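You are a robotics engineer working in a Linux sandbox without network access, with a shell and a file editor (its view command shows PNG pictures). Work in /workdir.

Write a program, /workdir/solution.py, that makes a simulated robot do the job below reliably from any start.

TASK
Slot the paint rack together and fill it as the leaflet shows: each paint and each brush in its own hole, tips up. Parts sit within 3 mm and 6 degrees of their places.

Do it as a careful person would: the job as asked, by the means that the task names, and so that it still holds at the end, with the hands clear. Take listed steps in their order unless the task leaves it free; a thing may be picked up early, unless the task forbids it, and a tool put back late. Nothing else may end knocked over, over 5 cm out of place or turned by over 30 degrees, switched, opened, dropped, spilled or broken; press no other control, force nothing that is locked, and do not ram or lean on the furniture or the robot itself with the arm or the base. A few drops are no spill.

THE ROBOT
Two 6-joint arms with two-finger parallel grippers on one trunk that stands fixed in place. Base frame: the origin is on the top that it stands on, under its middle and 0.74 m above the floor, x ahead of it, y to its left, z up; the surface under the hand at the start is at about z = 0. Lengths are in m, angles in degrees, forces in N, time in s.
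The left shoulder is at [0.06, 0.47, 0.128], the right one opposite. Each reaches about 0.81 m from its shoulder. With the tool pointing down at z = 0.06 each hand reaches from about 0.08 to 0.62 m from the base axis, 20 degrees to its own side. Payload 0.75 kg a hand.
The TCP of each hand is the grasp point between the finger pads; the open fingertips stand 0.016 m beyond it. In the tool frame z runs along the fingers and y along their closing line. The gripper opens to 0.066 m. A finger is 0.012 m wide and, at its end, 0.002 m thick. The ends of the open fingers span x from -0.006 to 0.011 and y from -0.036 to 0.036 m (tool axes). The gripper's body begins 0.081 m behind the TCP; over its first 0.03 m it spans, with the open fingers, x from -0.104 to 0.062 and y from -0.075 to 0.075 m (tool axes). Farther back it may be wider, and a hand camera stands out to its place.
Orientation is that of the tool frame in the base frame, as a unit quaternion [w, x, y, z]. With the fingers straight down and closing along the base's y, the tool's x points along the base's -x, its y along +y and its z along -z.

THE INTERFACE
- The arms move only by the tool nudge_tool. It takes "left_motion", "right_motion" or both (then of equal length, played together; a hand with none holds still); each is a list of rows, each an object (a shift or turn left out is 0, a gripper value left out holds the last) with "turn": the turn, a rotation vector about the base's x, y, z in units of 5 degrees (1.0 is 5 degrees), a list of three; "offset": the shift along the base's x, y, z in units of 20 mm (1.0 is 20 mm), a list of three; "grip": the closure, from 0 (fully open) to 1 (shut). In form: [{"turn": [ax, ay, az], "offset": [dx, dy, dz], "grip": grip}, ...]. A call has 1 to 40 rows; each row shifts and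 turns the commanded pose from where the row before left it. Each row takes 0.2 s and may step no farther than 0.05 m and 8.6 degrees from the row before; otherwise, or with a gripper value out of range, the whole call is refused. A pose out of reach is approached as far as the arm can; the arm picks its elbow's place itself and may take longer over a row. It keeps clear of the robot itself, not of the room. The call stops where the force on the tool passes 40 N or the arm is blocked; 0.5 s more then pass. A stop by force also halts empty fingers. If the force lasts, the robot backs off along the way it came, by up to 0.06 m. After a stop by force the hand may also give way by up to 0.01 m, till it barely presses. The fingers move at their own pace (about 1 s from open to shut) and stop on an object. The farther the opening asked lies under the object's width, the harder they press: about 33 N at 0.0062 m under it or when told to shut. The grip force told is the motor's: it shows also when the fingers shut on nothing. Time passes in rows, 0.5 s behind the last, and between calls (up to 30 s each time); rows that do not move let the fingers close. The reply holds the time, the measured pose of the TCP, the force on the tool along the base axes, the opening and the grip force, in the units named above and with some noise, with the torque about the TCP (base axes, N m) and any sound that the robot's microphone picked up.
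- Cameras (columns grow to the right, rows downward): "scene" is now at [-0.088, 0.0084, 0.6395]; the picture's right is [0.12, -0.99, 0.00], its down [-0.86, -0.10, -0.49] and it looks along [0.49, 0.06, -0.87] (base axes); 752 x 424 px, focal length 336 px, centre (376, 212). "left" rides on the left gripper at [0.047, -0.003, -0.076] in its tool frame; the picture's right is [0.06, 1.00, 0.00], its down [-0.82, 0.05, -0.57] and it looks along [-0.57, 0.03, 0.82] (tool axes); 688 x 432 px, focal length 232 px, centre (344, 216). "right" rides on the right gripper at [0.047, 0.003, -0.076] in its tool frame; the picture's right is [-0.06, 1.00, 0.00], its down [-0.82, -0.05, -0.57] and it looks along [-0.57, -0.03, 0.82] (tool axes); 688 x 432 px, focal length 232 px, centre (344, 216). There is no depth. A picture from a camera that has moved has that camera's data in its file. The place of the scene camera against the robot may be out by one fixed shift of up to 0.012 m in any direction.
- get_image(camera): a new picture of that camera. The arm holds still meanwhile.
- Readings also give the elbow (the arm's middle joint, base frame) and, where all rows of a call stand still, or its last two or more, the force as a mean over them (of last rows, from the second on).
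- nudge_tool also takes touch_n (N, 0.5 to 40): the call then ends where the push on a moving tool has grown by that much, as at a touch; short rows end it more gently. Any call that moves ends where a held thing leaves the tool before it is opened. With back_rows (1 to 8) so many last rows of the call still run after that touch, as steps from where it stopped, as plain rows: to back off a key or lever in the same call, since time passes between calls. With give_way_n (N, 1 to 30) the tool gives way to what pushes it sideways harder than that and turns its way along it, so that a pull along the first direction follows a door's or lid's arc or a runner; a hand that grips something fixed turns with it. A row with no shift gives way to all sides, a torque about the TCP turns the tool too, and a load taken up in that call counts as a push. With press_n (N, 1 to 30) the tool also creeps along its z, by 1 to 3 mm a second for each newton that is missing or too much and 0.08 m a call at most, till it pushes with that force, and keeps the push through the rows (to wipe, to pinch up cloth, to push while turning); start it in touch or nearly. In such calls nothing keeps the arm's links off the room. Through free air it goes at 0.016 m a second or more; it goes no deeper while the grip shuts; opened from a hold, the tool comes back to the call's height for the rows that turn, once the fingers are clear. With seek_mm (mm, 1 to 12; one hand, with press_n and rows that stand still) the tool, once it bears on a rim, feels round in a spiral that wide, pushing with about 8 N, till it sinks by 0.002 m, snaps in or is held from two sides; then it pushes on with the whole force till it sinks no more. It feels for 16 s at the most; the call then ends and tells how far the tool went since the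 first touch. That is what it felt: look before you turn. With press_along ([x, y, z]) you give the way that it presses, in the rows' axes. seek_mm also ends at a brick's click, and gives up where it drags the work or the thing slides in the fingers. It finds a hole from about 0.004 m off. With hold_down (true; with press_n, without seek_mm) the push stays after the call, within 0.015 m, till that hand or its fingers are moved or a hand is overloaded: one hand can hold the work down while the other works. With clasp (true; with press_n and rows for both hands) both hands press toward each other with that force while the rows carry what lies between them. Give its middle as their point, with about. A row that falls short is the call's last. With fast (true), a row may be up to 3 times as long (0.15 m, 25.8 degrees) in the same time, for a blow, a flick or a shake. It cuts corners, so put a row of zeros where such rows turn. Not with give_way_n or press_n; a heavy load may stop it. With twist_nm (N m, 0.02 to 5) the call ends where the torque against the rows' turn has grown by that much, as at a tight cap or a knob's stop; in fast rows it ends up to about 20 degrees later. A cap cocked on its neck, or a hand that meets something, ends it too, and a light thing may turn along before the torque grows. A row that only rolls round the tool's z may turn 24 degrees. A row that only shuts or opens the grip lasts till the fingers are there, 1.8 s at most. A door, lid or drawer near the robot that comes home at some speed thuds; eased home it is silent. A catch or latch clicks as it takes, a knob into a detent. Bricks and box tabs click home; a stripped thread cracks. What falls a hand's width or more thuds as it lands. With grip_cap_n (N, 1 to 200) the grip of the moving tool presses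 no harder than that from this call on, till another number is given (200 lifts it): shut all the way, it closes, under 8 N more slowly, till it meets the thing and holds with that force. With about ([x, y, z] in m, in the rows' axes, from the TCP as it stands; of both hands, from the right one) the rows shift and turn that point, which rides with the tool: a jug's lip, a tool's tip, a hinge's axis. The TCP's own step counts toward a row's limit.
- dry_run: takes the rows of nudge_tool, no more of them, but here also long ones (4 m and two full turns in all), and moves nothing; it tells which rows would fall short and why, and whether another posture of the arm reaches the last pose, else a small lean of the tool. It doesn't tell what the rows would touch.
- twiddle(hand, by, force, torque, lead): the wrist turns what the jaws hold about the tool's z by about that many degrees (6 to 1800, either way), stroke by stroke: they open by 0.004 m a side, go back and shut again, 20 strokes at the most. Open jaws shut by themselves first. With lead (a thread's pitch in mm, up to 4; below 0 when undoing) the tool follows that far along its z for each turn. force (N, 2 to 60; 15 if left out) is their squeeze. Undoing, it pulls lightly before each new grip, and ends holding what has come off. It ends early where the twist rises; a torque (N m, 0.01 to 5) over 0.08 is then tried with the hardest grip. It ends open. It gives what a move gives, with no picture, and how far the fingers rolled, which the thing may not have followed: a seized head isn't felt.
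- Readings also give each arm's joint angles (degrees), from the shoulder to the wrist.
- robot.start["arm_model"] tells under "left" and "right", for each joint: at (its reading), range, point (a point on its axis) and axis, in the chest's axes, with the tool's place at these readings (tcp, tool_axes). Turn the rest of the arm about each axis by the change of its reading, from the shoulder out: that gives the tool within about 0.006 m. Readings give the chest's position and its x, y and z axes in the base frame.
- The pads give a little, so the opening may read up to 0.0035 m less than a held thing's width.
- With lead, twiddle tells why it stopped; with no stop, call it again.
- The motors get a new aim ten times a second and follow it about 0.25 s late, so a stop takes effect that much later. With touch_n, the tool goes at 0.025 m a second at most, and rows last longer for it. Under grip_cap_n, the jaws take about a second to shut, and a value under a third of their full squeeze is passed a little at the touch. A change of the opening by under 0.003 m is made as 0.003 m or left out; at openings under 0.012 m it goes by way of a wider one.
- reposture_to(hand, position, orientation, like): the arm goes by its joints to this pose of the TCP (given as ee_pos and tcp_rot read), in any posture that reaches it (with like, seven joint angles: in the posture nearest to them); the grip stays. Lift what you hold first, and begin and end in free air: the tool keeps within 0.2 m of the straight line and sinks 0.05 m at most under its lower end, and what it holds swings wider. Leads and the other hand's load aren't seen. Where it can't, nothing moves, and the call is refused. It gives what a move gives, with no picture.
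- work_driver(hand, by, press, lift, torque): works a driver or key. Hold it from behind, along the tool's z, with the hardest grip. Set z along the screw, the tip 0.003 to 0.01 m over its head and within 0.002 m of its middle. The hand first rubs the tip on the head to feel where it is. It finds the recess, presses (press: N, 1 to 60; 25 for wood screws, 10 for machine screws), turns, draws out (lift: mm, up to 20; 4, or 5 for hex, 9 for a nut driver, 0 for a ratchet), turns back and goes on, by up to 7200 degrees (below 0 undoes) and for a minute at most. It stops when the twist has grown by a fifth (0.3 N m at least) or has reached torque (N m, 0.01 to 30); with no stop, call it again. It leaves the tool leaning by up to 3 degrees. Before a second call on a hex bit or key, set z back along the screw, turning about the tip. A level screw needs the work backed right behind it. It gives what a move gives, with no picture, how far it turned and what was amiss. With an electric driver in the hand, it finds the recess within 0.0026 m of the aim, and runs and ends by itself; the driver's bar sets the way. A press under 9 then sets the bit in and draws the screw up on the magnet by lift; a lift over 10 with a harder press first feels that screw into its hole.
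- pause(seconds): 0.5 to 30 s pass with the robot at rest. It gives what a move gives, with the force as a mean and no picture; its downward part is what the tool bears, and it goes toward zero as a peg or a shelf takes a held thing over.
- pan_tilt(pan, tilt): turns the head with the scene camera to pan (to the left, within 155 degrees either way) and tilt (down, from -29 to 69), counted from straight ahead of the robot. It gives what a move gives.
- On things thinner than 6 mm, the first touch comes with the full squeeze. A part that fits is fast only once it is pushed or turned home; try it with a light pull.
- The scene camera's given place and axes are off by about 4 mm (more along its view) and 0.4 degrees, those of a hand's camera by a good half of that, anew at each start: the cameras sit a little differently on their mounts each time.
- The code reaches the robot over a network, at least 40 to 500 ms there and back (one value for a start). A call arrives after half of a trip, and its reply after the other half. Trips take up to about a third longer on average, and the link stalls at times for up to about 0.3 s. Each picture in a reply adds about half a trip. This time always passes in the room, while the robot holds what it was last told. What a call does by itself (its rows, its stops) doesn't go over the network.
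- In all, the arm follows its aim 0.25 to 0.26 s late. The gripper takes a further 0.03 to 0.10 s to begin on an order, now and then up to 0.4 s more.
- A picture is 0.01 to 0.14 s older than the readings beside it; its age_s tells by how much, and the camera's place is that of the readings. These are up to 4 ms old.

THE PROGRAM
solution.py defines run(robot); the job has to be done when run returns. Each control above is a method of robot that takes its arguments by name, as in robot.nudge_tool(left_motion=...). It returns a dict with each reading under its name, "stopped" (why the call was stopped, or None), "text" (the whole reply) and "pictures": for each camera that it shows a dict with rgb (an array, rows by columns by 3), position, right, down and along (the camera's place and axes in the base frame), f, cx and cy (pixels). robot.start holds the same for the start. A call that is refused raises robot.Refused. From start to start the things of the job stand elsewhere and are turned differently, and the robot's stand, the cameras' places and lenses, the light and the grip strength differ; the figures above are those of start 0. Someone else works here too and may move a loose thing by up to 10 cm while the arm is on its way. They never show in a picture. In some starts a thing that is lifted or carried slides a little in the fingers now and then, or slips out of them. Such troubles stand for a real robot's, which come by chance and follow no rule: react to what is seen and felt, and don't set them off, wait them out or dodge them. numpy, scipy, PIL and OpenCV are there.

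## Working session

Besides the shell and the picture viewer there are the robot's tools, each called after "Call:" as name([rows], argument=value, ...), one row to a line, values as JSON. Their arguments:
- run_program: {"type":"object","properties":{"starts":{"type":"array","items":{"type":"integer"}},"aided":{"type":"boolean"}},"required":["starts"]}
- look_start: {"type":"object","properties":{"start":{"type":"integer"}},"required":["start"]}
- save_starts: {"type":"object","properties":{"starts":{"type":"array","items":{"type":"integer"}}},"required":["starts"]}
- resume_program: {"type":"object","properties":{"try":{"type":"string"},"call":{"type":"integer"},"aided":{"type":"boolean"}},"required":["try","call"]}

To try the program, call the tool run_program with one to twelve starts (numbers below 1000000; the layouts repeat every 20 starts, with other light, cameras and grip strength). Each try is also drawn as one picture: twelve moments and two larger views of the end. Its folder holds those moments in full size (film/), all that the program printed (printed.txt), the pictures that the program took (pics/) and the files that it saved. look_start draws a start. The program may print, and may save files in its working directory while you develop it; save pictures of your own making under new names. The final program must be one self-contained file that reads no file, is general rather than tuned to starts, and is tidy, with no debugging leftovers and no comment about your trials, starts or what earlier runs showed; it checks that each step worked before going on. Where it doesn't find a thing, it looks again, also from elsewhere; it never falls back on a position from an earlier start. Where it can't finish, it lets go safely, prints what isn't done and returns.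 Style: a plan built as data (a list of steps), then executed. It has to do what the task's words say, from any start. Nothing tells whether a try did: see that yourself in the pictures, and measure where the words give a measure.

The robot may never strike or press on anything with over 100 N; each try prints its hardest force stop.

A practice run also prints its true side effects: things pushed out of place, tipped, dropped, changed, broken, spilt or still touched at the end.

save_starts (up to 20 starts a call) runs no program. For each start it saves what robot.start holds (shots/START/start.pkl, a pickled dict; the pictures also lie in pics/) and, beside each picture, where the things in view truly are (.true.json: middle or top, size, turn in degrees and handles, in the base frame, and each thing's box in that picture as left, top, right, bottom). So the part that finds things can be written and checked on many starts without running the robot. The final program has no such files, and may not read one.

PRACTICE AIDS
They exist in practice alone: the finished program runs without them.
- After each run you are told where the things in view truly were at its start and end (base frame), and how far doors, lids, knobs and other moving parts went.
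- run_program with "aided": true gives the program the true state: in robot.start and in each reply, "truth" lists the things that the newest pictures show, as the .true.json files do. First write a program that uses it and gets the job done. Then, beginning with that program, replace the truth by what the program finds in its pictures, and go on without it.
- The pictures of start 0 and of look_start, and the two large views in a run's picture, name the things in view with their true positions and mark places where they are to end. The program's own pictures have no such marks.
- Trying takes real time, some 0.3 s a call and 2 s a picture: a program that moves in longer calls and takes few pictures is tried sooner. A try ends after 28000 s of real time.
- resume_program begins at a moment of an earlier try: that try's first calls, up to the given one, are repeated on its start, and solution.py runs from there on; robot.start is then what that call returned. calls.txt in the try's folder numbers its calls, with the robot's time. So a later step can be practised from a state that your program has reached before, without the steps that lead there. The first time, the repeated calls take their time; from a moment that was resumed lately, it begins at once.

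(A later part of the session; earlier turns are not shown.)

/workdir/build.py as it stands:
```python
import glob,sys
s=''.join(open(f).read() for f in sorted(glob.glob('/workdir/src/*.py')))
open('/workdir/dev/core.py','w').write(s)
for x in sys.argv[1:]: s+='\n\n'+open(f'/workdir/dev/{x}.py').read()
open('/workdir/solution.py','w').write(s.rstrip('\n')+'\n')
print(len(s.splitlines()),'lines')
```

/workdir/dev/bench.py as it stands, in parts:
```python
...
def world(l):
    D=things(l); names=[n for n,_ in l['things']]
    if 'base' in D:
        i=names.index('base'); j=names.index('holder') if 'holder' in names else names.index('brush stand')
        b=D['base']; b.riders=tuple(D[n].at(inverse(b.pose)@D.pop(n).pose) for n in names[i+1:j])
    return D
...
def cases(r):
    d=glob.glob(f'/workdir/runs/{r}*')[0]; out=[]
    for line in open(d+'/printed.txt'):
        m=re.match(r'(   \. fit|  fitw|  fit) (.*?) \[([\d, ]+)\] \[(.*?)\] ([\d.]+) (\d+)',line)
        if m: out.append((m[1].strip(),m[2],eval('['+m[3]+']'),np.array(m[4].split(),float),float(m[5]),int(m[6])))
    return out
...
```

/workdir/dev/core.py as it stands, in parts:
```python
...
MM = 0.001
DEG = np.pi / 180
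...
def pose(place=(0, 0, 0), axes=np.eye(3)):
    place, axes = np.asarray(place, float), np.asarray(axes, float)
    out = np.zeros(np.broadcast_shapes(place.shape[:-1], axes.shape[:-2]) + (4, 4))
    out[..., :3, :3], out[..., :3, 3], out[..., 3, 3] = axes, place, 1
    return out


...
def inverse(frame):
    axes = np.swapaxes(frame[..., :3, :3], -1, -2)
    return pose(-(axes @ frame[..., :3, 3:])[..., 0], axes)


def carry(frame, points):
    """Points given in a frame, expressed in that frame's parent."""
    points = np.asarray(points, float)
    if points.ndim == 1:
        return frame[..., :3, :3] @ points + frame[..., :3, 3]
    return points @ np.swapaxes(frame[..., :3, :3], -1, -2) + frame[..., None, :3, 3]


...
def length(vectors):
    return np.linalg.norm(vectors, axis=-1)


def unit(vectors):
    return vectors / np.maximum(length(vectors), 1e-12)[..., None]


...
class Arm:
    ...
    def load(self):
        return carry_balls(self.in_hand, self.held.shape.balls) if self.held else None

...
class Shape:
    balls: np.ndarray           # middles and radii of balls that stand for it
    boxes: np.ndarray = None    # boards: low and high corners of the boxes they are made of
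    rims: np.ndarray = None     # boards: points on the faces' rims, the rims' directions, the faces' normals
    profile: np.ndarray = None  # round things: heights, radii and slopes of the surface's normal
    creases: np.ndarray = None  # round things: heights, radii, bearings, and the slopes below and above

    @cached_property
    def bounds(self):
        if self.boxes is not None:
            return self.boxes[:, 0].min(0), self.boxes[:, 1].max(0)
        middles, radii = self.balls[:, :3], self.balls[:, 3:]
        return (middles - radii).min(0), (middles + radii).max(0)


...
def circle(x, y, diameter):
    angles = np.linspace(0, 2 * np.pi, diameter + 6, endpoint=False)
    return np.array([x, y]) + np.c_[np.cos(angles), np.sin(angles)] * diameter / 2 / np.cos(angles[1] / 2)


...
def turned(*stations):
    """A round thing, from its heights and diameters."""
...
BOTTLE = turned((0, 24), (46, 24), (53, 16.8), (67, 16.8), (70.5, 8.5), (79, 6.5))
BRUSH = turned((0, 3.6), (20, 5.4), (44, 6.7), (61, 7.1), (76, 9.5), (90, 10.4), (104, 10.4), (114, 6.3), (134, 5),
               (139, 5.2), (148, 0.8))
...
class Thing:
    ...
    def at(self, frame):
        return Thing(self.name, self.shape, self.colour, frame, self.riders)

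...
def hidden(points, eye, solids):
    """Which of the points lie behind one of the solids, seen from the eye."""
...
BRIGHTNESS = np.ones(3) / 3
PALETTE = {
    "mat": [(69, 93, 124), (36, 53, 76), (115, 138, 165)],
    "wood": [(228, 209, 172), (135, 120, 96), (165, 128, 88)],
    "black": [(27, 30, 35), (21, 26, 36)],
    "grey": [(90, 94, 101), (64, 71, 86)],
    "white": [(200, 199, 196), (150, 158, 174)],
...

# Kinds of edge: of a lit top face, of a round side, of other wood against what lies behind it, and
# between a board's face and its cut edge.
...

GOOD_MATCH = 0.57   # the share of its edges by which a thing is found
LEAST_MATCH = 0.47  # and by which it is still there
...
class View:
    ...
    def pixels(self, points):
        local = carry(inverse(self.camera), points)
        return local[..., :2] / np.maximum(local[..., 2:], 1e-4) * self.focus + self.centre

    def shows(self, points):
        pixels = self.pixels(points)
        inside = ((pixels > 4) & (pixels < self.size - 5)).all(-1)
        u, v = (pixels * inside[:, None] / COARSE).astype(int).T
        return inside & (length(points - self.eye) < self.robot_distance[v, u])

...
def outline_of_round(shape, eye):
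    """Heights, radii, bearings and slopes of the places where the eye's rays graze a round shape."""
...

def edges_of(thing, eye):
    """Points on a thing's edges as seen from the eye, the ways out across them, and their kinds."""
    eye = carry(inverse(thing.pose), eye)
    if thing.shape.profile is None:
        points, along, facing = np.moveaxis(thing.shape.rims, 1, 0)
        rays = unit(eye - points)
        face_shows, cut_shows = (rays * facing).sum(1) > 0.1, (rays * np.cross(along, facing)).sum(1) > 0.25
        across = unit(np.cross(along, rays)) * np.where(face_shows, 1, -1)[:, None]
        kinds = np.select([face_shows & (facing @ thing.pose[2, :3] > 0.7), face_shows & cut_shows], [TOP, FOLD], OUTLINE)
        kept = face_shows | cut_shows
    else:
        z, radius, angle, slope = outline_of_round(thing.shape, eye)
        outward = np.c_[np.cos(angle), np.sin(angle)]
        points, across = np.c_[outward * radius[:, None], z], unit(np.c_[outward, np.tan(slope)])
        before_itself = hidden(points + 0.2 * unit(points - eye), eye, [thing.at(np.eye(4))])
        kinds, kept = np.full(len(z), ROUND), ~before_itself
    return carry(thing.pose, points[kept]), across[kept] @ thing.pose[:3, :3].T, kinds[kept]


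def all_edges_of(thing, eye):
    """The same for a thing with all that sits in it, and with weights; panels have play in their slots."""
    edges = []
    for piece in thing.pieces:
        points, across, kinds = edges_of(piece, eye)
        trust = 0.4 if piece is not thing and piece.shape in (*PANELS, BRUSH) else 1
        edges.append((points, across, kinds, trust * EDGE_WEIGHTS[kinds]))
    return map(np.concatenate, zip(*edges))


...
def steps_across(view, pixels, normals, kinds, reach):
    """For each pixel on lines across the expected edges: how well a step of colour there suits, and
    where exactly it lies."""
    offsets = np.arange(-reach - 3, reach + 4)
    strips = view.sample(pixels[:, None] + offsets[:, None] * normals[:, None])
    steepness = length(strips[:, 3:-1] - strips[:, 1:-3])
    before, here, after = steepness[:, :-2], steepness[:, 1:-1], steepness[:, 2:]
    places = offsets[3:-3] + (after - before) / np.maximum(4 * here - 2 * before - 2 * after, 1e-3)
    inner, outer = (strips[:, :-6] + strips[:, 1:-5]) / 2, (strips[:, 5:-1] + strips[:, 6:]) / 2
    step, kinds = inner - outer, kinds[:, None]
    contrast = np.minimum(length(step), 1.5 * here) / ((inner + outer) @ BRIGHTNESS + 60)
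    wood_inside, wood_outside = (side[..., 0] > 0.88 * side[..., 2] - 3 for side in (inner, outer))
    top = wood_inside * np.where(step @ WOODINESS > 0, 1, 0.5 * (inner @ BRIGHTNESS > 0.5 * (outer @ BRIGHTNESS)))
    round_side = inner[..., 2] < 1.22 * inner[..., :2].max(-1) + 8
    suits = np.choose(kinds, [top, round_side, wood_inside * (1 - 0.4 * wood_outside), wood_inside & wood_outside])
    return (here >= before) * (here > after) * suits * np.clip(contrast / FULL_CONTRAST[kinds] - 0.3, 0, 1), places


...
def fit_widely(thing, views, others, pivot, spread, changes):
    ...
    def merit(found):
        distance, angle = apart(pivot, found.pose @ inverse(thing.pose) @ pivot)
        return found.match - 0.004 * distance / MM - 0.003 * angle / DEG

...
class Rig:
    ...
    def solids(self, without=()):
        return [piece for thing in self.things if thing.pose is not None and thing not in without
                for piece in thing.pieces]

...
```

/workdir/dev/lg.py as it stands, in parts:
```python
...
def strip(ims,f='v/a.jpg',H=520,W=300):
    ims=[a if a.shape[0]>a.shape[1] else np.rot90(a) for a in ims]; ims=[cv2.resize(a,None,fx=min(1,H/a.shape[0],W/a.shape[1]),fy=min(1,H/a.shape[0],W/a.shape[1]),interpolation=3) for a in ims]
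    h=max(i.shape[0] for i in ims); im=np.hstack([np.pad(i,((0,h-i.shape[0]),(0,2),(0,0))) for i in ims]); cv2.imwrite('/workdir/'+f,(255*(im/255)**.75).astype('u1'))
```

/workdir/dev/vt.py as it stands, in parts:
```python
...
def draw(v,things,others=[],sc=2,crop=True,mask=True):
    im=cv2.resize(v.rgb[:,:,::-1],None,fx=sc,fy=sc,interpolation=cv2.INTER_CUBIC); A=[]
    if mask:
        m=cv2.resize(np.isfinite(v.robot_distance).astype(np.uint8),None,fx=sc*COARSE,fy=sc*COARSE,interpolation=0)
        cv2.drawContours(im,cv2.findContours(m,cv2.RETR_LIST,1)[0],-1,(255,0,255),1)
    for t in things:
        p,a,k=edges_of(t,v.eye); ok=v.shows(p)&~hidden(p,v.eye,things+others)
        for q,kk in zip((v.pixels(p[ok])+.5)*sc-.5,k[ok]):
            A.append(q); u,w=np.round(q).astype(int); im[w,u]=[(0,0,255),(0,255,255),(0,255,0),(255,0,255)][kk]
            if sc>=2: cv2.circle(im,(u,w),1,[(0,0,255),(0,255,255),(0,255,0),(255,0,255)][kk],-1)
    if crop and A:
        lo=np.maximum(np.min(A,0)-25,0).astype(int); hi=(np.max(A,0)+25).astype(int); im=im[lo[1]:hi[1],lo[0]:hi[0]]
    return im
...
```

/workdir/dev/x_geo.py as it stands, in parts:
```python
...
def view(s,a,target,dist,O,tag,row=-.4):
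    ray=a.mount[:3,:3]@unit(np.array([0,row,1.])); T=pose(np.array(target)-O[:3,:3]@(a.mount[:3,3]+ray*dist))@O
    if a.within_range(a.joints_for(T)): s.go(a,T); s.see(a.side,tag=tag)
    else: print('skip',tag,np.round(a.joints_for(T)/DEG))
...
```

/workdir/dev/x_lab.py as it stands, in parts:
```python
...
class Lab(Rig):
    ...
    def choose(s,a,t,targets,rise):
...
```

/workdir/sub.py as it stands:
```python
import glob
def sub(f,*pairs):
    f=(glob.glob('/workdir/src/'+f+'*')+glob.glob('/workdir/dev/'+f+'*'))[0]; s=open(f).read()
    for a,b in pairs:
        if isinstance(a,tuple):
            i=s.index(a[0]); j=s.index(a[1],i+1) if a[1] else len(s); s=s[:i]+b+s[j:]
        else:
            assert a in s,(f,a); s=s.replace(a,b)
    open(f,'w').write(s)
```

Call:
run_program(starts=[25,26,29,31,32,33,34,37], aided=true)

```text
start 25: the program ran to its end; ended at 618 s after 387 calls; force stops 0; side effects: none; picture: runs/022_start25/film.png
truly, at the start (base frame, m): slotted rack base middle [0.379, 0.049, 0.011], turned 87.0 degrees; riser block middle [0.23, -0.311, 0.015], turned 107.0 degrees; stepped side panel middle [0.448, 0.269, 0.046], turned -179.0 degrees; stepped side panel middle [0.406, 0.268, 0.046], turned -179.0 degrees; notched back panel middle [0.49, 0.27, 0.055], turned -89.0 degrees; upper hole plate middle [0.388, -0.274, 0.015], turned 93.0 degrees; lower hole plate middle [0.311, -0.269, 0.014], turned -91.0 degrees; black paint dropper middle [0.217, 0.401, 0.04], turned 16.0 degrees; grey paint dropper middle [0.25, -0.112, 0.04], turned 167.0 degrees; white paint dropper middle [0.185, 0.248, 0.04], turned 64.0 degrees; yellow paint dropper middle [0.323, 0.332, 0.04], turned 85.0 degrees; brown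 paint dropper middle [0.399, 0.374, 0.04], turned -143.0 degrees; green paint dropper middle [0.294, 0.199, 0.04], turned 36.0 degrees; short orange brush middle [0.514, -0.276, 0.074], turned -83.0 degrees; short teal brush middle [0.509, -0.225, 0.074], turned -83.0 degrees; slotted parts holder middle [0.448, 0.269, 0.013], turned -89.0 degrees
truly, at the end (base frame, m): slotted rack base middle [0.379, 0.048, 0.011], turned 87.0 degrees; riser block middle [0.361, 0.049, 0.027], turned -93.0 degrees; stepped side panel middle [0.374, -0.037, 0.043], turned 87.0 degrees; stepped side panel middle [0.384, 0.134, 0.043], turned 87.0 degrees; notched back panel middle [0.332, 0.05, 0.062], turned 87.0 degrees; upper hole plate middle [0.388, -0.274, 0.015], turned 93.0 degrees; lower hole plate middle [0.311, -0.269, 0.014], turned -91.0 degrees; black paint dropper middle [0.217, 0.401, 0.04], turned 16.0 degrees; grey paint dropper middle [0.25, -0.112, 0.04], turned 167.0 degrees; white paint dropper middle [0.185, 0.248, 0.04], turned 64.0 degrees; yellow paint dropper middle [0.323, 0.332, 0.04], turned 85.0 degrees; brown paint dropper middle [0.399, 0.374, 0.04], turned -143.0 degrees; green paint dropper middle [0.294, 0.199, 0.04], turned 36.0 degrees; short orange brush middle [0.514, -0.276, 0.074], turned -83.0 degrees; short teal brush middle [0.509, -0.225, 0.074], turned -83.0 degrees; slotted parts holder middle [0.447, 0.27, 0.013], turned -89.0 degrees

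start 26: the program ran to its end; ended at 1880 s after 1059 calls; force stops 0; side effects: none; picture: runs/022_start26/film.png
truly, at the start (base frame, m): slotted rack base middle [0.377, 0.03, 0.011], turned -87.0 degrees; riser block middle [0.129, -0.106, 0.015], turned -109.0 degrees; stepped side panel middle [0.433, 0.237, 0.046], turned -176.0 degrees; stepped side panel middle [0.391, 0.234, 0.046], turned -176.0 degrees; notched back panel middle [0.475, 0.24, 0.055], turned -86.0 degrees; upper hole plate middle [0.429, -0.212, 0.017], turned -58.0 degrees; lower hole plate middle [0.327, -0.247, 0.012], turned 122.0 degrees; black paint dropper middle [0.317, 0.197, 0.04], turned 5.0 degrees; grey paint dropper middle [0.412, 0.385, 0.04], turned -120.0 degrees; white paint dropper middle [0.175, 0.21, 0.04], turned -172.0 degrees; yellow paint dropper middle [0.241, 0.197, 0.04], turned 137.0 degrees; brown paint dropper middle [0.159, 0.289, 0.04], turned 93.0 degrees; green paint dropper middle [0.192, 0.059, 0.04], turned -57.0 degrees; short orange brush middle [0.615, -0.269, 0.074], turned -64.0 degrees; short teal brush middle [0.593, -0.222, 0.074], turned -64.0 degrees; slotted parts holder middle [0.433, 0.237, 0.013], turned -86.0 degrees
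truly, at the end (base frame, m): slotted rack base middle [0.378, 0.03, 0.011], turned -87.0 degrees; riser block middle [0.396, 0.031, 0.027], turned -87.0 degrees; stepped side panel middle [0.373, 0.116, 0.043], turned -87.0 degrees; stepped side panel middle [0.383, -0.056, 0.043], turned -87.0 degrees; notched back panel middle [0.425, 0.033, 0.062], turned -87.0 degrees; upper hole plate middle [0.396, 0.031, 0.077], turned 93.0 degrees; lower hole plate middle [0.348, 0.028, 0.045], turned -87.0 degrees; black paint dropper middle [0.392, 0.091, 0.082], turned 158.0 degrees; grey paint dropper middle [0.395, 0.051, 0.082], turned 64.0 degrees; white paint dropper middle [0.397, 0.012, 0.082], turned 55.0 degrees; yellow paint dropper middle [0.4, -0.029, 0.082], turned 5.0 degrees; brown paint dropper middle [0.347, 0.048, 0.052], turned 157.0 degrees; green paint dropper middle [0.349, 0.007, 0.052], turned -114.0 degrees; short orange brush middle [0.346, 0.085, 0.078], turned -26.0 degrees; short teal brush middle [0.351, -0.032, 0.078], turned -26.0 degrees; ribbed parts rest middle [0.396, -0.233, 0.007], turned -58.0 degrees

start 29: the program ran to its end; ended at 1859 s after 1046 calls; force stops 0; side effects: none; picture: runs/022_start29/film.png
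truly, at the start (base frame, m): slotted rack base middle [0.331, 0.026, 0.011], turned 105.0 degrees; riser block middle [-0.014, -0.12, 0.015], turned -33.0 degrees; stepped side panel middle [0.329, 0.267, 0.046], turned -179.0 degrees; stepped side panel middle [0.287, 0.266, 0.046], turned -179.0 degrees; notched back panel middle [0.371, 0.268, 0.055], turned -89.0 degrees; upper hole plate middle [0.208, -0.251, 0.017], turned -93.0 degrees; lower hole plate middle [0.13, -0.247, 0.017], turned -93.0 degrees; black paint dropper middle [0.079, 0.179, 0.04], turned -52.0 degrees; grey paint dropper middle [0.146, 0.215, 0.04], turned -103.0 degrees; white paint dropper middle [0.24, 0.367, 0.04], turned 74.0 degrees; yellow paint dropper middle [0.201, 0.072, 0.04], turned -153.0 degrees; brown paint dropper middle [0.019, 0.237, 0.04], turned 25.0 degrees; green paint dropper middle [0.432, 0.329, 0.04], turned 97.0 degrees; short orange brush middle [0.389, -0.332, 0.074], turned -104.0 degrees; short teal brush middle [0.401, -0.28, 0.074], turned -104.0 degrees; brush stand block middle [0.395, -0.306, 0.02], turned -14.0 degrees
truly, at the end (base frame, m): slotted rack base middle [0.331, 0.026, 0.011], turned 105.0 degrees; riser block middle [0.314, 0.021, 0.027], turned 105.0 degrees; stepped side panel middle [0.309, 0.109, 0.043], turned 105.0 degrees; stepped side panel middle [0.354, -0.056, 0.043], turned 105.0 degrees; notched back panel middle [0.286, 0.014, 0.062], turned -75.0 degrees; upper hole plate middle [0.314, 0.022, 0.077], turned 106.0 degrees; lower hole plate middle [0.362, 0.034, 0.045], turned 106.0 degrees; black paint dropper middle [0.33, -0.036, 0.082], turned 98.0 degrees; grey paint dropper middle [0.32, 0.002, 0.082],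 turned 18.0 degrees; white paint dropper middle [0.308, 0.04, 0.082], turned -61.0 degrees; yellow paint dropper middle [0.298, 0.08, 0.082], turned 163.0 degrees; brown paint dropper middle [0.367, 0.015, 0.052], turned 177.0 degrees; green paint dropper middle [0.357, 0.054, 0.052], turned -128.0 degrees; short orange brush middle [0.38, -0.025, 0.078], turned -59.0 degrees; short teal brush middle [0.346, 0.092, 0.078], turned -44.0 degrees; brush stand block middle [0.394, -0.306, 0.02], turned -13.0 degrees

start 31: the program ran to its end; ended at 1339 s after 949 calls; force stops 0; side effects: none; picture: runs/022_start31/film.png
truly, at the start (base frame, m): slotted rack base middle [0.259, 0.054, 0.011], turned 83.0 degrees; riser block middle [0.218, -0.293, 0.015], turned 93.0 degrees; stepped side panel middle [0.347, 0.268, 0.046], turned -175.0 degrees; stepped side panel middle [0.305, 0.264, 0.046], turned -175.0 degrees; notched back panel middle [0.389, 0.272, 0.055], turned -85.0 degrees; upper hole plate middle [0.37, -0.249, 0.017], turned -87.0 degrees; lower hole plate middle [0.292, -0.253, 0.017], turned -87.0 degrees; black paint dropper middle [0.448, 0.084, 0.04], turned -120.0 degrees; grey paint dropper middle [0.542, 0.315, 0.04], turned 177.0 degrees; white paint dropper middle [0.388, 0.118, 0.04], turned -82.0 degrees; yellow paint dropper middle [0.188, 0.217, 0.04], turned -13.0 degrees; brown paint dropper middle [0.21, 0.409, 0.04], turned -37.0 degrees; green paint dropper middle [0.373, -0.034, 0.04], turned -19.0 degrees; short orange brush middle [0.509, -0.259, 0.074], turned -102.0 degrees; short teal brush middle [0.52, -0.209, 0.074], turned -102.0 degrees; ribbed parts rest middle [0.331, -0.251, 0.007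], turned -87.0 degrees
truly, at the end (base frame, m): slotted rack base middle [0.259, 0.052, 0.011], turned 83.0 degrees; stepped side panel middle [0.269, 0.137, 0.043], turned 83.0 degrees; stepped side panel middle [0.249, -0.033, 0.043], turned 83.0 degrees; notched back panel middle [0.212, 0.057, 0.062], turned -97.0 degrees; upper hole plate middle [0.242, 0.054, 0.077], turned 83.0 degrees; lower hole plate middle [0.29, 0.048, 0.045], turned -97.0 degrees; black paint dropper middle [0.235, -0.006, 0.082], turned -68.0 degrees; grey paint dropper middle [0.24, 0.034, 0.082], turned 19.0 degrees; white paint dropper middle [0.244, 0.073, 0.082], turned -119.0 degrees; yellow paint dropper middle [0.249, 0.112, 0.082], turned -50.0 degrees; brown paint dropper middle [0.288, 0.027, 0.052], turned 165.0 degrees; green paint dropper middle [0.293, 0.067, 0.052], turned -145.0 degrees; short orange brush middle [0.285, -0.009, 0.078], turned 24.0 degrees; short teal brush middle [0.3, 0.11, 0.078], turned -52.0 degrees; slotted parts holder middle [0.346, 0.268, 0.013], turned -85.0 degrees; ribbed parts rest middle [0.331, -0.251, 0.007], turned -87.0 degrees

start 32: the program ran to its end; ended at 2054 s after 1195 calls; force stops 0; side effects: none; picture: runs/022_start32/film.png
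truly, at the start (base frame, m): slotted rack base middle [0.296, -0.025, 0.011], turned -90.0 degrees; riser block middle [0.201, -0.25, 0.015], turned -88.0 degrees; stepped side panel middle [0.404, 0.225, 0.046], turned 170.0 degrees; stepped side panel middle [0.362, 0.232, 0.046], turned 170.0 degrees; notched back panel middle [0.445, 0.218, 0.055], turned -100.0 degrees; upper hole plate middle [0.312, -0.322, 0.017], turned -74.0 degrees; lower hole plate middle [0.087, -0.257, 0.003], turned -80.0 degrees; black paint dropper middle [0.385, 0.124, 0.04], turned -179.0 degrees; grey paint dropper middle [0.233, 0.131, 0.04], turned -25.0 degrees; white paint dropper middle [0.414, -0.032, 0.04], turned -33.0 degrees; yellow paint dropper middle [0.244, 0.275, 0.04], turned 18.0 degrees; brown paint dropper middle [0.118, 0.278, 0.04], turned -4.0 degrees; green paint dropper middle [0.319, 0.369, 0.04], turned 99.0 degrees; short orange brush middle [0.48, -0.384, 0.074], turned -79.0 degrees; short teal brush middle [0.47, -0.333, 0.074], turned -79.0 degrees; slotted parts holder middle [0.404, 0.225, 0.013], turned -100.0 degrees
truly, at the end (base frame, m): slotted rack base middle [0.297, -0.023, 0.011], turned -90.0 degrees; riser block middle [0.315, -0.023, 0.027], turned -90.0 degrees; stepped side panel middle [0.297, -0.109, 0.043], turned -90.0 degrees; stepped side panel middle [0.298, 0.063, 0.043], turned -90.0 degrees; notched back panel middle [0.345, -0.023, 0.062], turned 90.0 degrees; upper hole plate middle [0.315, -0.023, 0.077], turned -90.0 degrees; lower hole plate middle [0.267, -0.023, 0.045], turned 90.0 degrees; black paint dropper middle [0.316, 0.038, 0.082], turned 168.0 degrees; grey paint dropper middle [0.315, -0.002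, 0.082], turned 154.0 degrees; white paint dropper middle [0.316, -0.042, 0.082], turned -92.0 degrees; yellow paint dropper middle [0.315, -0.083, 0.082], turned 152.0 degrees; brown paint dropper middle [0.267, -0.003, 0.052], turned -169.0 degrees; green paint dropper middle [0.267, -0.043, 0.052], turned -141.0 degrees; short orange brush middle [0.27, 0.04, 0.078], turned 165.0 degrees; short teal brush middle [0.265, -0.082, 0.078], turned 119.0 degrees; brush stand block middle [0.475, -0.359, 0.02], turned 11.0 degrees

start 33: the program ran to its end; ended at 1586 s after 1038 calls; force stops 0; side effects: none; picture: runs/022_start33/film.png
truly, at the start (base frame, m): slotted rack base middle [0.313, 0.027, 0.011], turned -86.0 degrees; riser block middle [0.143, -0.149, 0.015], turned -66.0 degrees; stepped side panel middle [0.416, 0.268, 0.046], turned -173.0 degrees; stepped side panel middle [0.374, 0.262, 0.046], turned -173.0 degrees; notched back panel middle [0.458, 0.273, 0.055], turned -83.0 degrees; upper hole plate middle [0.457, 0.042, 0.003], turned 109.0 degrees; lower hole plate middle [0.316, -0.267, 0.011], turned 45.0 degrees; black paint dropper middle [0.314, 0.224, 0.04], turned 68.0 degrees; grey paint dropper middle [0.549, 0.299, 0.04], turned -130.0 degrees; white paint dropper middle [0.046, 0.165, 0.04], turned -12.0 degrees; yellow paint dropper middle [0.284, 0.392, 0.04], turned 122.0 degrees; brown paint dropper middle [0.295, 0.173, 0.04], turned -30.0 degrees; green paint dropper middle [0.423, 0.415, 0.04], turned 117.0 degrees; short orange brush middle [0.538, -0.261, 0.074], turned -104.0 degrees; short teal brush middle [0.551, -0.211, 0.074], turned -104.0 degrees; ribbed parts rest middle [0.381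, -0.22, 0.007], turned -90.0 degrees
truly, at the end (base frame, m): slotted rack base middle [0.313, 0.028, 0.011], turned -86.0 degrees; riser block middle [0.331, 0.029, 0.027], turned 94.0 degrees; stepped side panel middle [0.308, 0.113, 0.043], turned -86.0 degrees; stepped side panel middle [0.319, -0.058, 0.043], turned -86.0 degrees; notched back panel middle [0.36, 0.03, 0.062], turned -86.0 degrees; upper hole plate middle [0.332, 0.029, 0.077], turned -86.0 degrees; lower hole plate middle [0.283, 0.026, 0.045], turned -86.0 degrees; black paint dropper middle [0.328, 0.089, 0.082], turned 42.0 degrees; grey paint dropper middle [0.331, 0.048, 0.082], turned 141.0 degrees; white paint dropper middle [0.333, 0.008, 0.082], turned -8.0 degrees; yellow paint dropper middle [0.335, -0.032, 0.082], turned -100.0 degrees; brown paint dropper middle [0.282, 0.045, 0.052], turned -57.0 degrees; green paint dropper middle [0.284, 0.006, 0.052], turned 30.0 degrees; short orange brush middle [0.28, 0.088, 0.078], turned -56.0 degrees; short teal brush middle [0.289, -0.031, 0.078], turned -87.0 degrees; slotted parts holder middle [0.416, 0.268, 0.013], turned -83.0 degrees

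start 34: the program ran to its end; ended at 1952 s after 1167 calls; force stops 0; side effects: none; picture: runs/022_start34/film.png
truly, at the start (base frame, m): slotted rack base middle [0.325, -0.005, 0.011], turned -88.0 degrees; riser block middle [0.144, -0.11, 0.015], turned -37.0 degrees; stepped side panel middle [0.386, 0.307, 0.046], turned 154.0 degrees; stepped side panel middle [0.348, 0.325, 0.046], turned 154.0 degrees; notched back panel middle [0.424, 0.288, 0.055], turned -116.0 degrees; upper hole plate middle [0.363, -0.295, 0.016], turned -94.0 degrees; lower hole plate middle [0.281, -0.236, 0.017], turned 95.0 degrees; black paint dropper middle [0.229, 0.221, 0.04], turned -16.0 degrees; grey paint dropper middle [0.057, 0.335, 0.04], turned -172.0 degrees; white paint dropper middle [0.2, 0.144, 0.04], turned 174.0 degrees; yellow paint dropper middle [0.161, 0.051, 0.04], turned -33.0 degrees; brown paint dropper middle [0.169, 0.242, 0.04], turned 63.0 degrees; green paint dropper middle [0.462, -0.083, 0.04], turned -177.0 degrees; short orange brush middle [0.454, -0.33, 0.074], turned -101.0 degrees; short teal brush middle [0.464, -0.279, 0.074], turned -101.0 degrees; ribbed parts rest middle [0.312, -0.227, 0.007], turned -91.0 degrees
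truly, at the end (base frame, m): slotted rack base middle [0.326, -0.005, 0.011], turned -88.0 degrees; riser block middle [0.344, -0.004, 0.027], turned 92.0 degrees; stepped side panel middle [0.33, -0.091, 0.043], turned -88.0 degrees; stepped side panel middle [0.323, 0.081, 0.043], turned -88.0 degrees; notched back panel middle [0.373, -0.003, 0.062], turned 92.0 degrees; upper hole plate middle [0.345, -0.004, 0.077], turned -88.0 degrees; lower hole plate middle [0.296, -0.006, 0.045], turned -88.0 degrees; black paint dropper middle [0.342, 0.056, 0.082], turned 106.0 degrees; grey paint dropper middle [0.344, 0.016, 0.082], turned 100.0 degrees; white paint dropper middle [0.346, -0.024, 0.082], turned -169.0 degrees; yellow paint dropper middle [0.348, -0.063, 0.082], turned -120.0 degrees; brown paint dropper middle [0.295, 0.015, 0.052], turned 21.0 degrees; green paint dropper middle [0.297, -0.025, 0.052], turned -54.0 degrees; short orange brush middle [0.293, 0.054, 0.078], turned 167.0 degrees; short teal brush middle [0.298, -0.064, 0.078], turned 108.0 degrees; slotted parts holder middle [0.386, 0.307, 0.013], turned -116.0 degrees

start 37: the program ran to its end; ended at 833 s after 492 calls; force stops 0; side effects: none; picture: runs/022_start37/film.png
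truly, at the start (base frame, m): slotted rack base middle [0.346, 0.025, 0.011], turned -90.0 degrees; riser block middle [0.169, -0.24, 0.015], turned -125.0 degrees; stepped side panel middle [0.361, 0.263, 0.046], turned -179.0 degrees; stepped side panel middle [0.319, 0.262, 0.046], turned -179.0 degrees; notched back panel middle [0.403, 0.264, 0.055], turned -89.0 degrees; upper hole plate middle [0.487, -0.032, 0.003], turned -92.0 degrees; lower hole plate middle [0.361, -0.262, 0.017], turned -87.0 degrees; black paint dropper middle [0.175, 0.222, 0.04], turned 174.0 degrees; grey paint dropper middle [0.073, 0.247, 0.04], turned -78.0 degrees; white paint dropper middle [0.184, 0.069, 0.04], turned 62.0 degrees; yellow paint dropper middle [0.264, 0.4, 0.04], turned 152.0 degrees; brown paint dropper middle [0.232, 0.073, 0.04], turned 56.0 degrees; green paint dropper middle [0.486, 0.357, 0.04], turned 62.0 degrees; short orange brush middle [0.573, -0.301, 0.074], turned -59.0 degrees; short teal brush middle [0.546, -0.255, 0.074], turned -59.0 degrees; slotted parts holder middle [0.361, 0.263, 0.013], turned -89.0 degrees
truly, at the end (base frame, m): slotted rack base middle [0.346, 0.026, 0.011], turned -90.0 degrees; riser block middle [0.365, 0.026, 0.027], turned 90.0 degrees; stepped side panel middle [0.347, 0.112, 0.043], turned -90.0 degrees; stepped side panel middle [0.347, -0.06, 0.043], turned -90.0 degrees; notched back panel middle [0.394, 0.026, 0.062], turned 90.0 degrees; upper hole plate middle [0.487, -0.032, 0.003], turned -92.0 degrees; lower hole plate middle [0.316, 0.027, 0.045], turned 90.0 degrees; black paint dropper middle [0.175, 0.222, 0.04], turned 174.0 degrees; grey paint dropper middle [0.073, 0.247, 0.04], turned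 -78.0 degrees; white paint dropper middle [0.184, 0.069, 0.04], turned 62.0 degrees; yellow paint dropper middle [0.264, 0.4, 0.04], turned 152.0 degrees; brown paint dropper middle [0.232, 0.073, 0.04], turned 56.0 degrees; green paint dropper middle [0.486, 0.357, 0.04], turned 62.0 degrees; short orange brush middle [0.573, -0.301, 0.074], turned -59.0 degrees; short teal brush middle [0.546, -0.255, 0.074], turned -59.0 degrees; slotted parts holder middle [0.361, 0.263, 0.013], turned -89.0 degrees
```

```bash
cd /workdir && cat > issues.sh <<'E'
#!/bin/bash
# only the unusual lines of a batch
for d in $(ls -d /workdir/runs/${1}*); do echo "== $(basename $d)"; grep -v -e '^$' -e '^   \.' -e '^  fit' -e '^  closed' -e '^STEP' -e 'lower True' -e '^ route [0-9]* [^>]*$' $d/printed.txt | sed -E 's/^FOUND 5[0-9] ([0-9]+) .*/&/' | awk '/^FOUND (4|5)[0-9] / && !/NONE/ {next} {print}' | cut -c1-${2:-170} | uniq -c | sed 's/^ *1 //'; done
E
chmod +x issues.sh; ./issues.sh 022
```

```text
== 022_start25
lower plate: no arm can bring it to its place
upper plate: no arm can bring it to its place
lower plate: no arm can bring it to its place
upper plate: no arm can bring it to its place
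lower plate: no arm can bring it to its place
upper plate: no arm can bring it to its place
lower plate: no arm can bring it to its place
upper plate: no arm can bring it to its place
lower plate: no arm can bring it to its place
upper plate: no arm can bring it to its place
lower plate: no arm can bring it to its place
upper plate: no arm can bring it to its place
lower plate: no arm can bring it to its place
Not done: lower plate, upper plate, black paint, grey paint, white paint, yellow paint, brown paint, green paint, orange brush, teal brush
END 387 523 59
== 022_start26
FOUND 55 27 leaflet NONE; base 1.00; holder 0.94; brush stand NONE; back panel 0.80; riser 0.99; right side panel 0.76; left side panel 0.73; lower plate 0.96; upper plat
 lower False 498 19 [-0.9  1.5 44.6 -0.1  1.3  0.4] tips [ 2.4  1.5 51.1] 0.0163
 lower False 522 19 [-1.1  1.  44.9  0.   0.7  1.1] tips [ 2.5  1.7 51. ] 0.0163
black paint: it would not slide in
FOUND 923 3 leaflet [528.   65.4   0.9  -0.2  -0.3 -90.4]0.88; brush stand [ 605.  -247.2    0.4   -0.3   -0.2   25.9]0.97; orange brush [ 616.9 -270.3   -0.    -0.5   -0
Not done: the riser can't be seen in its place any more.
END 1059 1472 97
== 022_start29
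riser: the riser is not where it was
GONE ['riser'] [22, 23, 24]
FOUND 119 2 riser [ -23.1 -214.5   -0.4    0.4   -0.2  143.6]0.99
 route 232 l[0,6,50]w6l40>r[0,30,52]w6l30
 lower False 330 23 [ 0.8  0.6  5.2  0.2 -0.2  0.1] tips [ 1.5  0.  76. ] 0.0055
black paint: the black paint is not where it was
GONE ['black paint'] [135, 136, 137]
FOUND 570 2 black paint [ 84.6 176.5  -0.1   0.    0.    0. ]0.83
END 1046 1409 97
== 022_start31
 lower False 505 20 [ 1.6 -0.1 39.8  0.2 -0.5 -1.1] tips [-1.7 -0.1 57.4] 0.0161
END 949 1103 83
== 022_start32
right side panel: the fingers did not close on it
 route 193 l[0,6,50]w6l20>r[0,-22,27]w6l45
orange brush: it does not sit in its place
orange brush: the orange brush is not where it was
GONE ['orange brush'] [243, 244, 245]
FOUND 992 1 orange brush NONE
orange brush: the orange brush is nowhere to be seen
FOUND 1042 1 orange brush NONE
orange brush: the orange brush is nowhere to be seen
FOUND 1092 1 orange brush NONE
orange brush: the orange brush is nowhere to be seen
FOUND 1142 1 orange brush NONE
orange brush: the orange brush is nowhere to be seen
FOUND 1192 1 orange brush NONE
orange brush: the orange brush is nowhere to be seen
Not done: orange brush
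END 1195 1421 102
== 022_start33
upper plate: the upper plate is not where it was
GONE ['upper plate', 'upper plate'] [98, 99, 100]
FOUND 417 3 upper plate [467.5  91.    0.2  -1.   -0.  107.9]0.99
black paint: the black paint is not where it was
GONE ['black paint'] [132, 133, 134]
FOUND 533 7 black paint [313.  223.6   0.2  -0.   -0.1  -0. ]0.68
Not done: the riser can't be seen in its place any more.
END 1038 1245 99
== 022_start34
FOUND 55 21 leaflet 0.93; base 1.00; holder 0.95; brush stand 0.95; back panel 0.91; riser 0.99; right side panel 0.79; left side panel 0.76; lower plate 0.95; upper plat
  !! 317 ['stopped in row 34 (left hand): the arm was blocked (arm near the other arm); the commanded pose is now the measured one'] 0.0656 0.0124
lower plate: the left arm stopped: stopped in row 34 (left hand): the arm was blocked (arm near the other arm); the commanded pose is now the measured one
GONE ['upper plate'] [85, 86, 87]
FOUND 352 5 upper plate [ 386.  -277.5    8.1   23.3   -0.1   86.3]0.97; grey paint [ 53.1 338.1   0.5  -0.1   0.   -0. ]0.80
 lower False 502 14 [-2.1  0.1  6.  -0.3  1.2 -0.9] tips [ 2.5  2.4 54.5] 0.0162
 lower False 521 17 [-0.8 -1.4  6.1 -0.   0.8 -0.6] tips [ 2.8  2.  54.4] 0.0162
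black paint: it would not slide in
 lower False 562 18 [-1.2 -1.6  6.8 -0.4  0.4 -1. ] tips [ 2.5  2.  53.3] 0.0162
 lower False 585 25 [-1.5 -2.1  6.6 -0.1  0.9 -0.2] tips [ 2.   2.2 53.4] 0.0162
 lower False 615 20 [-1.8 -1.4  8.4 -0.2  0.8 -0.8] tips [ 1.9  1.6 51.9] 0.0162
black paint: it would not slide in
 lower False 659 22 [-1.5 -0.6  6.5 -0.4  0.8  0.3] tips [ 1.1  1.  53.6] 0.0162
 lower False 686 19 [-1.6 -0.8  7.1 -0.1  0.9 -0.7] tips [ 1.2  1.2 52.6] 0.0162
Not done: the riser can't be seen in its place any more.
END 1167 1558 98
== 022_start37
GONE ['teal brush'] [33, 34, 35]
FOUND 163 0 teal brush [ 546.8 -250.     0.2    0.4    0.3   30.5]0.63
      2 upper plate: no arm can bring it to its place
GONE ['teal brush'] [113, 114, 115]
FOUND 461 0 teal brush [ 546.6 -249.7    0.1    0.5    0.3   30.5]0.61
      5 upper plate: no arm can bring it to its place
Not done: upper plate, black paint, grey paint, white paint, yellow paint, brown paint, green paint, orange brush, teal brush
END 492 662 59
```

```bash
cd /workdir && seg(){ awk "/^STEP/{p=0} /^STEP $2/{p=1} p" runs/$1*/printed.txt | grep -v -e '^$' -e '^   \.' | cut -c1-130 | head -${3:-14}; }; seg 022_start34 black 13; seg 022_start26 black 13;  seg 022_start29 black 5; seg 022_start33 black 5; seg 022_start32 orange 30 | tail -14; cat > seg.sh <<'E'
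#!/bin/bash
awk "/^STEP/{p=0} /^STEP $2/{p=1} p" /workdir/runs/$1*/printed.txt | grep -v -e '^$' -e '^   \.' | cut -c1-130 | head -${3:-14}
E
chmod +x seg.sh
```

```text
STEP black paint 445 807 668
 route 454 l[0,0,60]w17l0
  fit black paint [121] [ 0.7  0.3 -0.   0.  -0.   0. ] 0.64 87
  fit black paint [122] [-0.1 -0.2 -0.   0.  -0.   0. ] 0.6 90
  closed 460 4 [-0.4  0.3 -0.6  0.2  0.1  0.1] 0.0162
  fitw black paint [123, 124] [-0.1 -0.3  2.7  0.4 -1.2 -0. ] 0.84 144 err [-4.1  2.6  2.9]
  fit base [125, 126] [-0.3  0.3  0.1  0.1  0.2  0. ] 0.81 1128
  fitw black paint [125, 126] [ 0.2 -0.3 -1.4 -0.3 -0.7  0.1] 0.74 170 err [-3.9  2.9  1.7]
  fit base [127, 128] [-0.1 -0.1 -0.2 -0.   0.  -0.1] 0.85 1105
  fitw black paint [127, 128] [-2.2 -0.6 -8.9 -0.4  2.9 -0. ] 0.69 177 err [-3.7  2.8 -7.1]
 lower True 479 15 [ 0.9  0.2 -1.5 -0.1 -0.1 -0.3] tips [ 2.1  1.5 68.1] 0.0162
  fit base [129, 130] [-0.1  0.2 -0.1  0.1  0.1  0.1] 0.82 1003
  fitw black paint [129, 130] [ 1.7  0.7  9.1  0.6 -2.7 -0.1] 0.7 97 err [-3.9  3.5  1.8]
STEP black paint 436 787 678
 route 445 l[0,0,60]w17l0
  fit black paint [115] [ 0.6 -0.  -0.  -0.  -0.  -0. ] 0.72 90
  fit black paint [116] [-0.1  0.2 -0.   0.  -0.   0. ] 0.73 90
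  closed 451 5 [ 0.4 -0.1 -0.1 -0.1  0.1  0. ] 0.0163
  fitw black paint [117, 118] [ 0.  -0.6  3.   0.7 -1.5 -0. ] 0.81 167 err [ 0.2 -2.3  2.6]
  fit base [119, 120] [-0.1  0.1  0.1  0.  -0.2  0. ] 0.85 1144
  fitw black paint [119, 120] [ 0.7 -0.6 -2.  -0.5 -1.5 -0. ] 0.71 170 err [ 0.7 -1.6  1.5]
  fit base [121, 122] [ 0.3 -0.3 -0.2  0.  -0.  -0. ] 0.84 1018
  fitw black paint [121, 122] [ 2.8 -0.1 -1.7 -0.3 -3.   0. ] 0.68 176 err [ 2.4 -1.6  0.1]
 lower True 471 19 [-1.3  0.3 -0.2 -0.2  0.1 -0.1] tips [ 0.1  0.3 61. ] 0.0163
  fit base [123, 124] [-0.4 -0.1  0.   0.  -0.2 -0.1] 0.82 854
  fitw black paint [123, 124] [-6.4  1.3 -2.6  1.6  8.1 -0. ] 0.66 74 err [ 0.7 -1.4 -3.7]
STEP black paint 504 938 768
 route 512 l[0,0,60]w17l15
  fit black paint [134] [-1.  -1.4 -0.   0.  -0.  -0. ] 0.46 56
black paint: the black paint is not where it was
STEP black paint 734 1344 1040
STEP black paint 464 755 616
 route 472 l[0,0,60]w17l0
  fit black paint [130] [ 2.5  1.6  0.   0.  -0.   0. ] 0.47 90
  fit black paint [131] [0.2 0.  0.  0.  0.  0. ] 0.41 90
black paint: the black paint is not where it was
  fitw orange brush [221, 222, 223] [-0.1  0.4  0.1  0.4 -0.3  0. ] 0.44 119 err [-7.2 -5.6 -1.8]
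orange brush: it does not sit in its place
STEP orange brush 929 1527 1177
 route 937 l[0,0,92]w10l0
  fit orange brush [242] [ 1.5  0.8  0.  -0.8  0.5 -0. ] 0.47 40
orange brush: the orange brush is not where it was
STEP orange brush 943 1559 1191
GONE ['orange brush'] [243, 244, 245]
FOUND 992 1 orange brush NONE
orange brush: the orange brush is nowhere to be seen
STEP orange brush 995 1664 1239
FOUND 1042 1 orange brush NONE
orange brush: the orange brush is nowhere to be seen
STEP orange brush 1045 1761 1288
```

```bash
cd /workdir && python3 - <<'E'
from dev.lg import *
A=log('022_start34'); B=log('022_start26'); C=log('022_start33')
def row(f,S): strip([pic(l,'black paint',4,o) for l in S for o in (0,1)],f,H=330,W=170); return cv2.imread(f)
a=row('v/a.jpg',[A[123],A[125],A[126],A[128]]); b=row('v/b.jpg',[B[119],B[120],C[130],C[131]])
w=max(a.shape[1],b.shape[1]); cv2.imwrite('v/a.jpg',np.vstack([np.pad(x,((0,0),(0,w-x.shape[1]),(0,0))) for x in (a,b)]))
E
```

```text
(no output)
```

View /workdir/v/a.jpg

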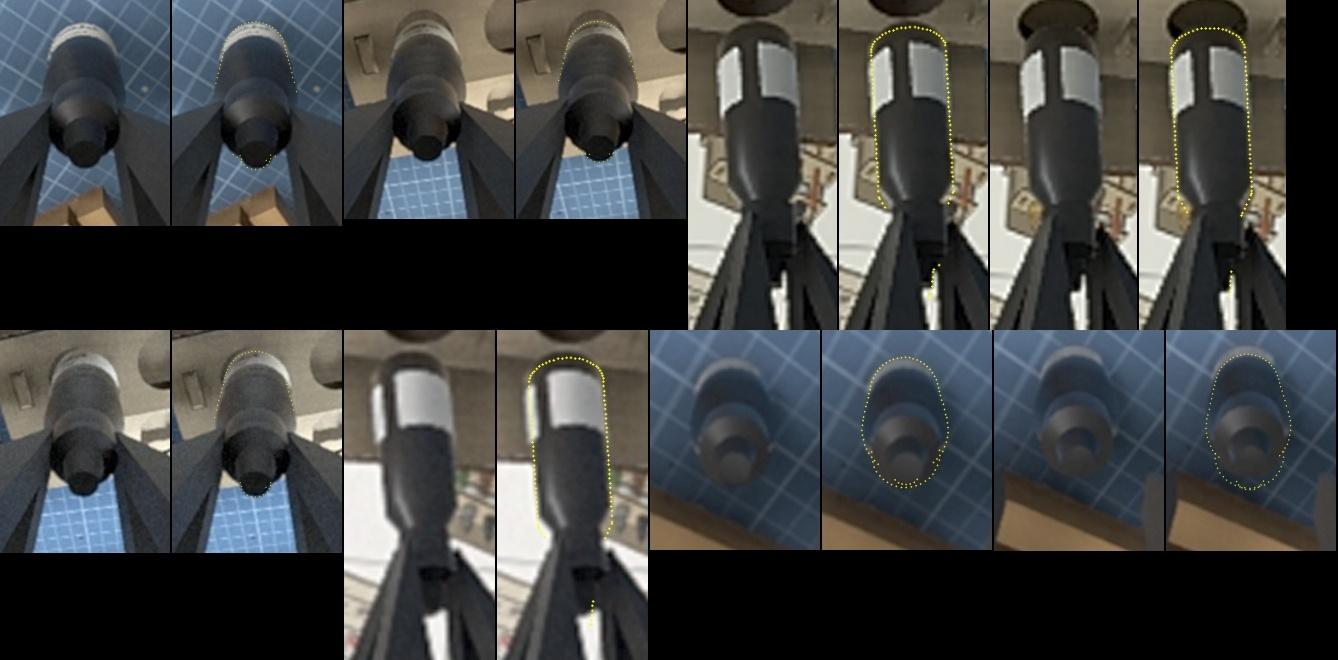

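```bash
cd /workdir && python3 - <<'E'
from sub import sub
sub('30',("BRUSH = turned(","""BOTTLE.rims = np.array([(12 * MM * outward + height * MM * Z, side * np.cross(Z, outward), outward)
                        for height, side in ((4, 1), (22, -1)) for outward in unit(np.c_[circle(0, 0, 42), [0] * 48])])
BRUSH = turned("""),
("    rims: np.ndarray = None     # boards: points","    rims: np.ndarray = None     # boards and labels: points"))
sub('50',
(("def edges_of(thing, eye):","def all_edges_of"),'''def rim_edges(thing, eye):
    points, along, facing = np.moveaxis(thing.shape.rims, 1, 0)
    rays = unit(eye - points)
    slant, cut_shows = (rays * facing).sum(1), (rays * np.cross(along, facing)).sum(1) > 0.25
    face_shows, faces_up = slant > 0.1, facing @ thing.pose[2, :3] > 0.7
    across = unit(np.cross(along, rays)) * np.where(face_shows, 1, -1)[:, None]
    if thing.shape is BOTTLE:
        kinds, kept = np.full(len(points), LABEL), (slant > 0.3) & (thing.colour != "white")
    else:
        kinds = np.select([face_shows & faces_up, face_shows & cut_shows], [TOP, FOLD], OUTLINE)
        kept = face_shows | cut_shows
    return points[kept], across[kept], kinds[kept]


def round_edges(thing, eye):
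    z, radius, angle, slope = outline_of_round(thing.shape, eye)
    outward = np.c_[np.cos(angle), np.sin(angle)]
    points, across = np.c_[outward * radius[:, None], z], unit(np.c_[outward, np.tan(slope)])
    kept = ~hidden(points + 0.2 * unit(points - eye), eye, [thing.at(np.eye(4))])
    return points[kept], across[kept], np.full(kept.sum(), DARK if thing.colour in ("black", "teal") else ROUND)


def edges_of(thing, eye):
    """Points on a thing's edges as seen from the eye, the ways out across them, and their kinds."""
    eye = carry(inverse(thing.pose), eye)
    edges = [find(thing, eye) for find, data in ((rim_edges, thing.shape.rims), (round_edges, thing.shape.profile))
             if data is not None]
    points, across, kinds = map(np.concatenate, zip(*edges))
    return carry(thing.pose, points), across @ thing.pose[:3, :3].T, kinds


'''),
(("# Kinds of edge","GOOD_MATCH"),'''# Kinds of edge: of a lit top face, of other wood against what lies behind it, between a board's face
# and its cut edge, of a round side, of a dark round side that mirrors the mat, and of a label.
TOP, OUTLINE, FOLD, ROUND, DARK, LABEL = range(6)
EDGE_WEIGHTS = np.array([1, 0.7, 0.3, 1, 1, 1])
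FULL_CONTRAST = np.array([0.14, 0.09, 0.06, 0.12, 0.09, 0.14])

'''),
(("    round_side = inner","    return (here >= before)"),'''    off_mat, lighter = inner[..., 2] < 1.22 * inner[..., :2].max(-1) + 8, step @ BRIGHTNESS > 0
    dark = ~lighter & ((inner * view.balance)[..., 2] < 0.7 * PALETTE["mat"][0][2])
    suits = np.choose(kinds, [top, wood_inside * (1 - 0.4 * wood_outside), wood_inside & wood_outside,
                              off_mat, off_mat | dark, lighter])
'''),
("        return found.match - 0.004 * distance / MM - 0.003 * angle / DEG","        return found.match - min(0.012 * distance / MM + 0.008 * angle / DEG, 0.12)"))
sub('vt',("[(0,0,255),(0,255,255),(0,255,0),(255,0,255)][kk]","[(0,0,255),(0,255,0),(255,0,255),(0,255,255),(0,255,255),(0,0,255)][kk]"))
E
python3 build.py x_full; python3 - <<'E'
from dev.bench import *
out={}
for r in ('019_start20','019_start24','022_start31','022_start33'):
  L=log(r)
  for kind,name,ids,d,m,e in cases(r):
    if 'paint' not in name or kind!='. fit' or 'white' in name or len(ids)>3 or m<.6: continue
    D=world(L[min(ids)]); t=D.get(name)
    if t is None: continue
    for i in ids:
        if L[i]['cam']=='scene': continue
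        v=load(L[i]); p,a,k=edges_of(t,v.eye); ok=v.shows(p)&~hidden(p,v.eye,solids(D,t))&(k==LABEL); p,a,k=p[ok],a[ok],k[ok]
        if len(p)<5: continue
        n=(a@v.camera[:3,:3])[:,:2]; sc=v.focus/((p-v.eye)@v.camera[:3,2])/length(n)
        s,pl=steps_across(v,v.pixels(p),unit(n),k,3); j=s.argmax(1); mm=pl[np.arange(len(p)),j]/sc/a[:,2]+p[:,2]-t.pose[2,3]; g=s.max(1)>.3
        for x,z in zip(mm[g],p[g,2]): out.setdefault((name,z>.012),[]).append(x*1000)
for k,x in sorted(out.items()): print(k,np.percentile(x,[25,50,75]),len(x))
E
```

```text
1969 lines
('black paint', False) [6.9 7.3 7.9] 529
('black paint', True) [23.7 24.1 24.4] 679
('brown paint', False) [6.6 7.  7.5] 369
('brown paint', True) [23.2 23.7 23.9] 545
('green paint', False) [6.3 6.7 7.2] 308
('green paint', True) [23.1 23.6 24. ] 374
('grey paint', False) [7.1 7.6 8. ] 208
('grey paint', True) [22.8 23.3 24.1] 106
```

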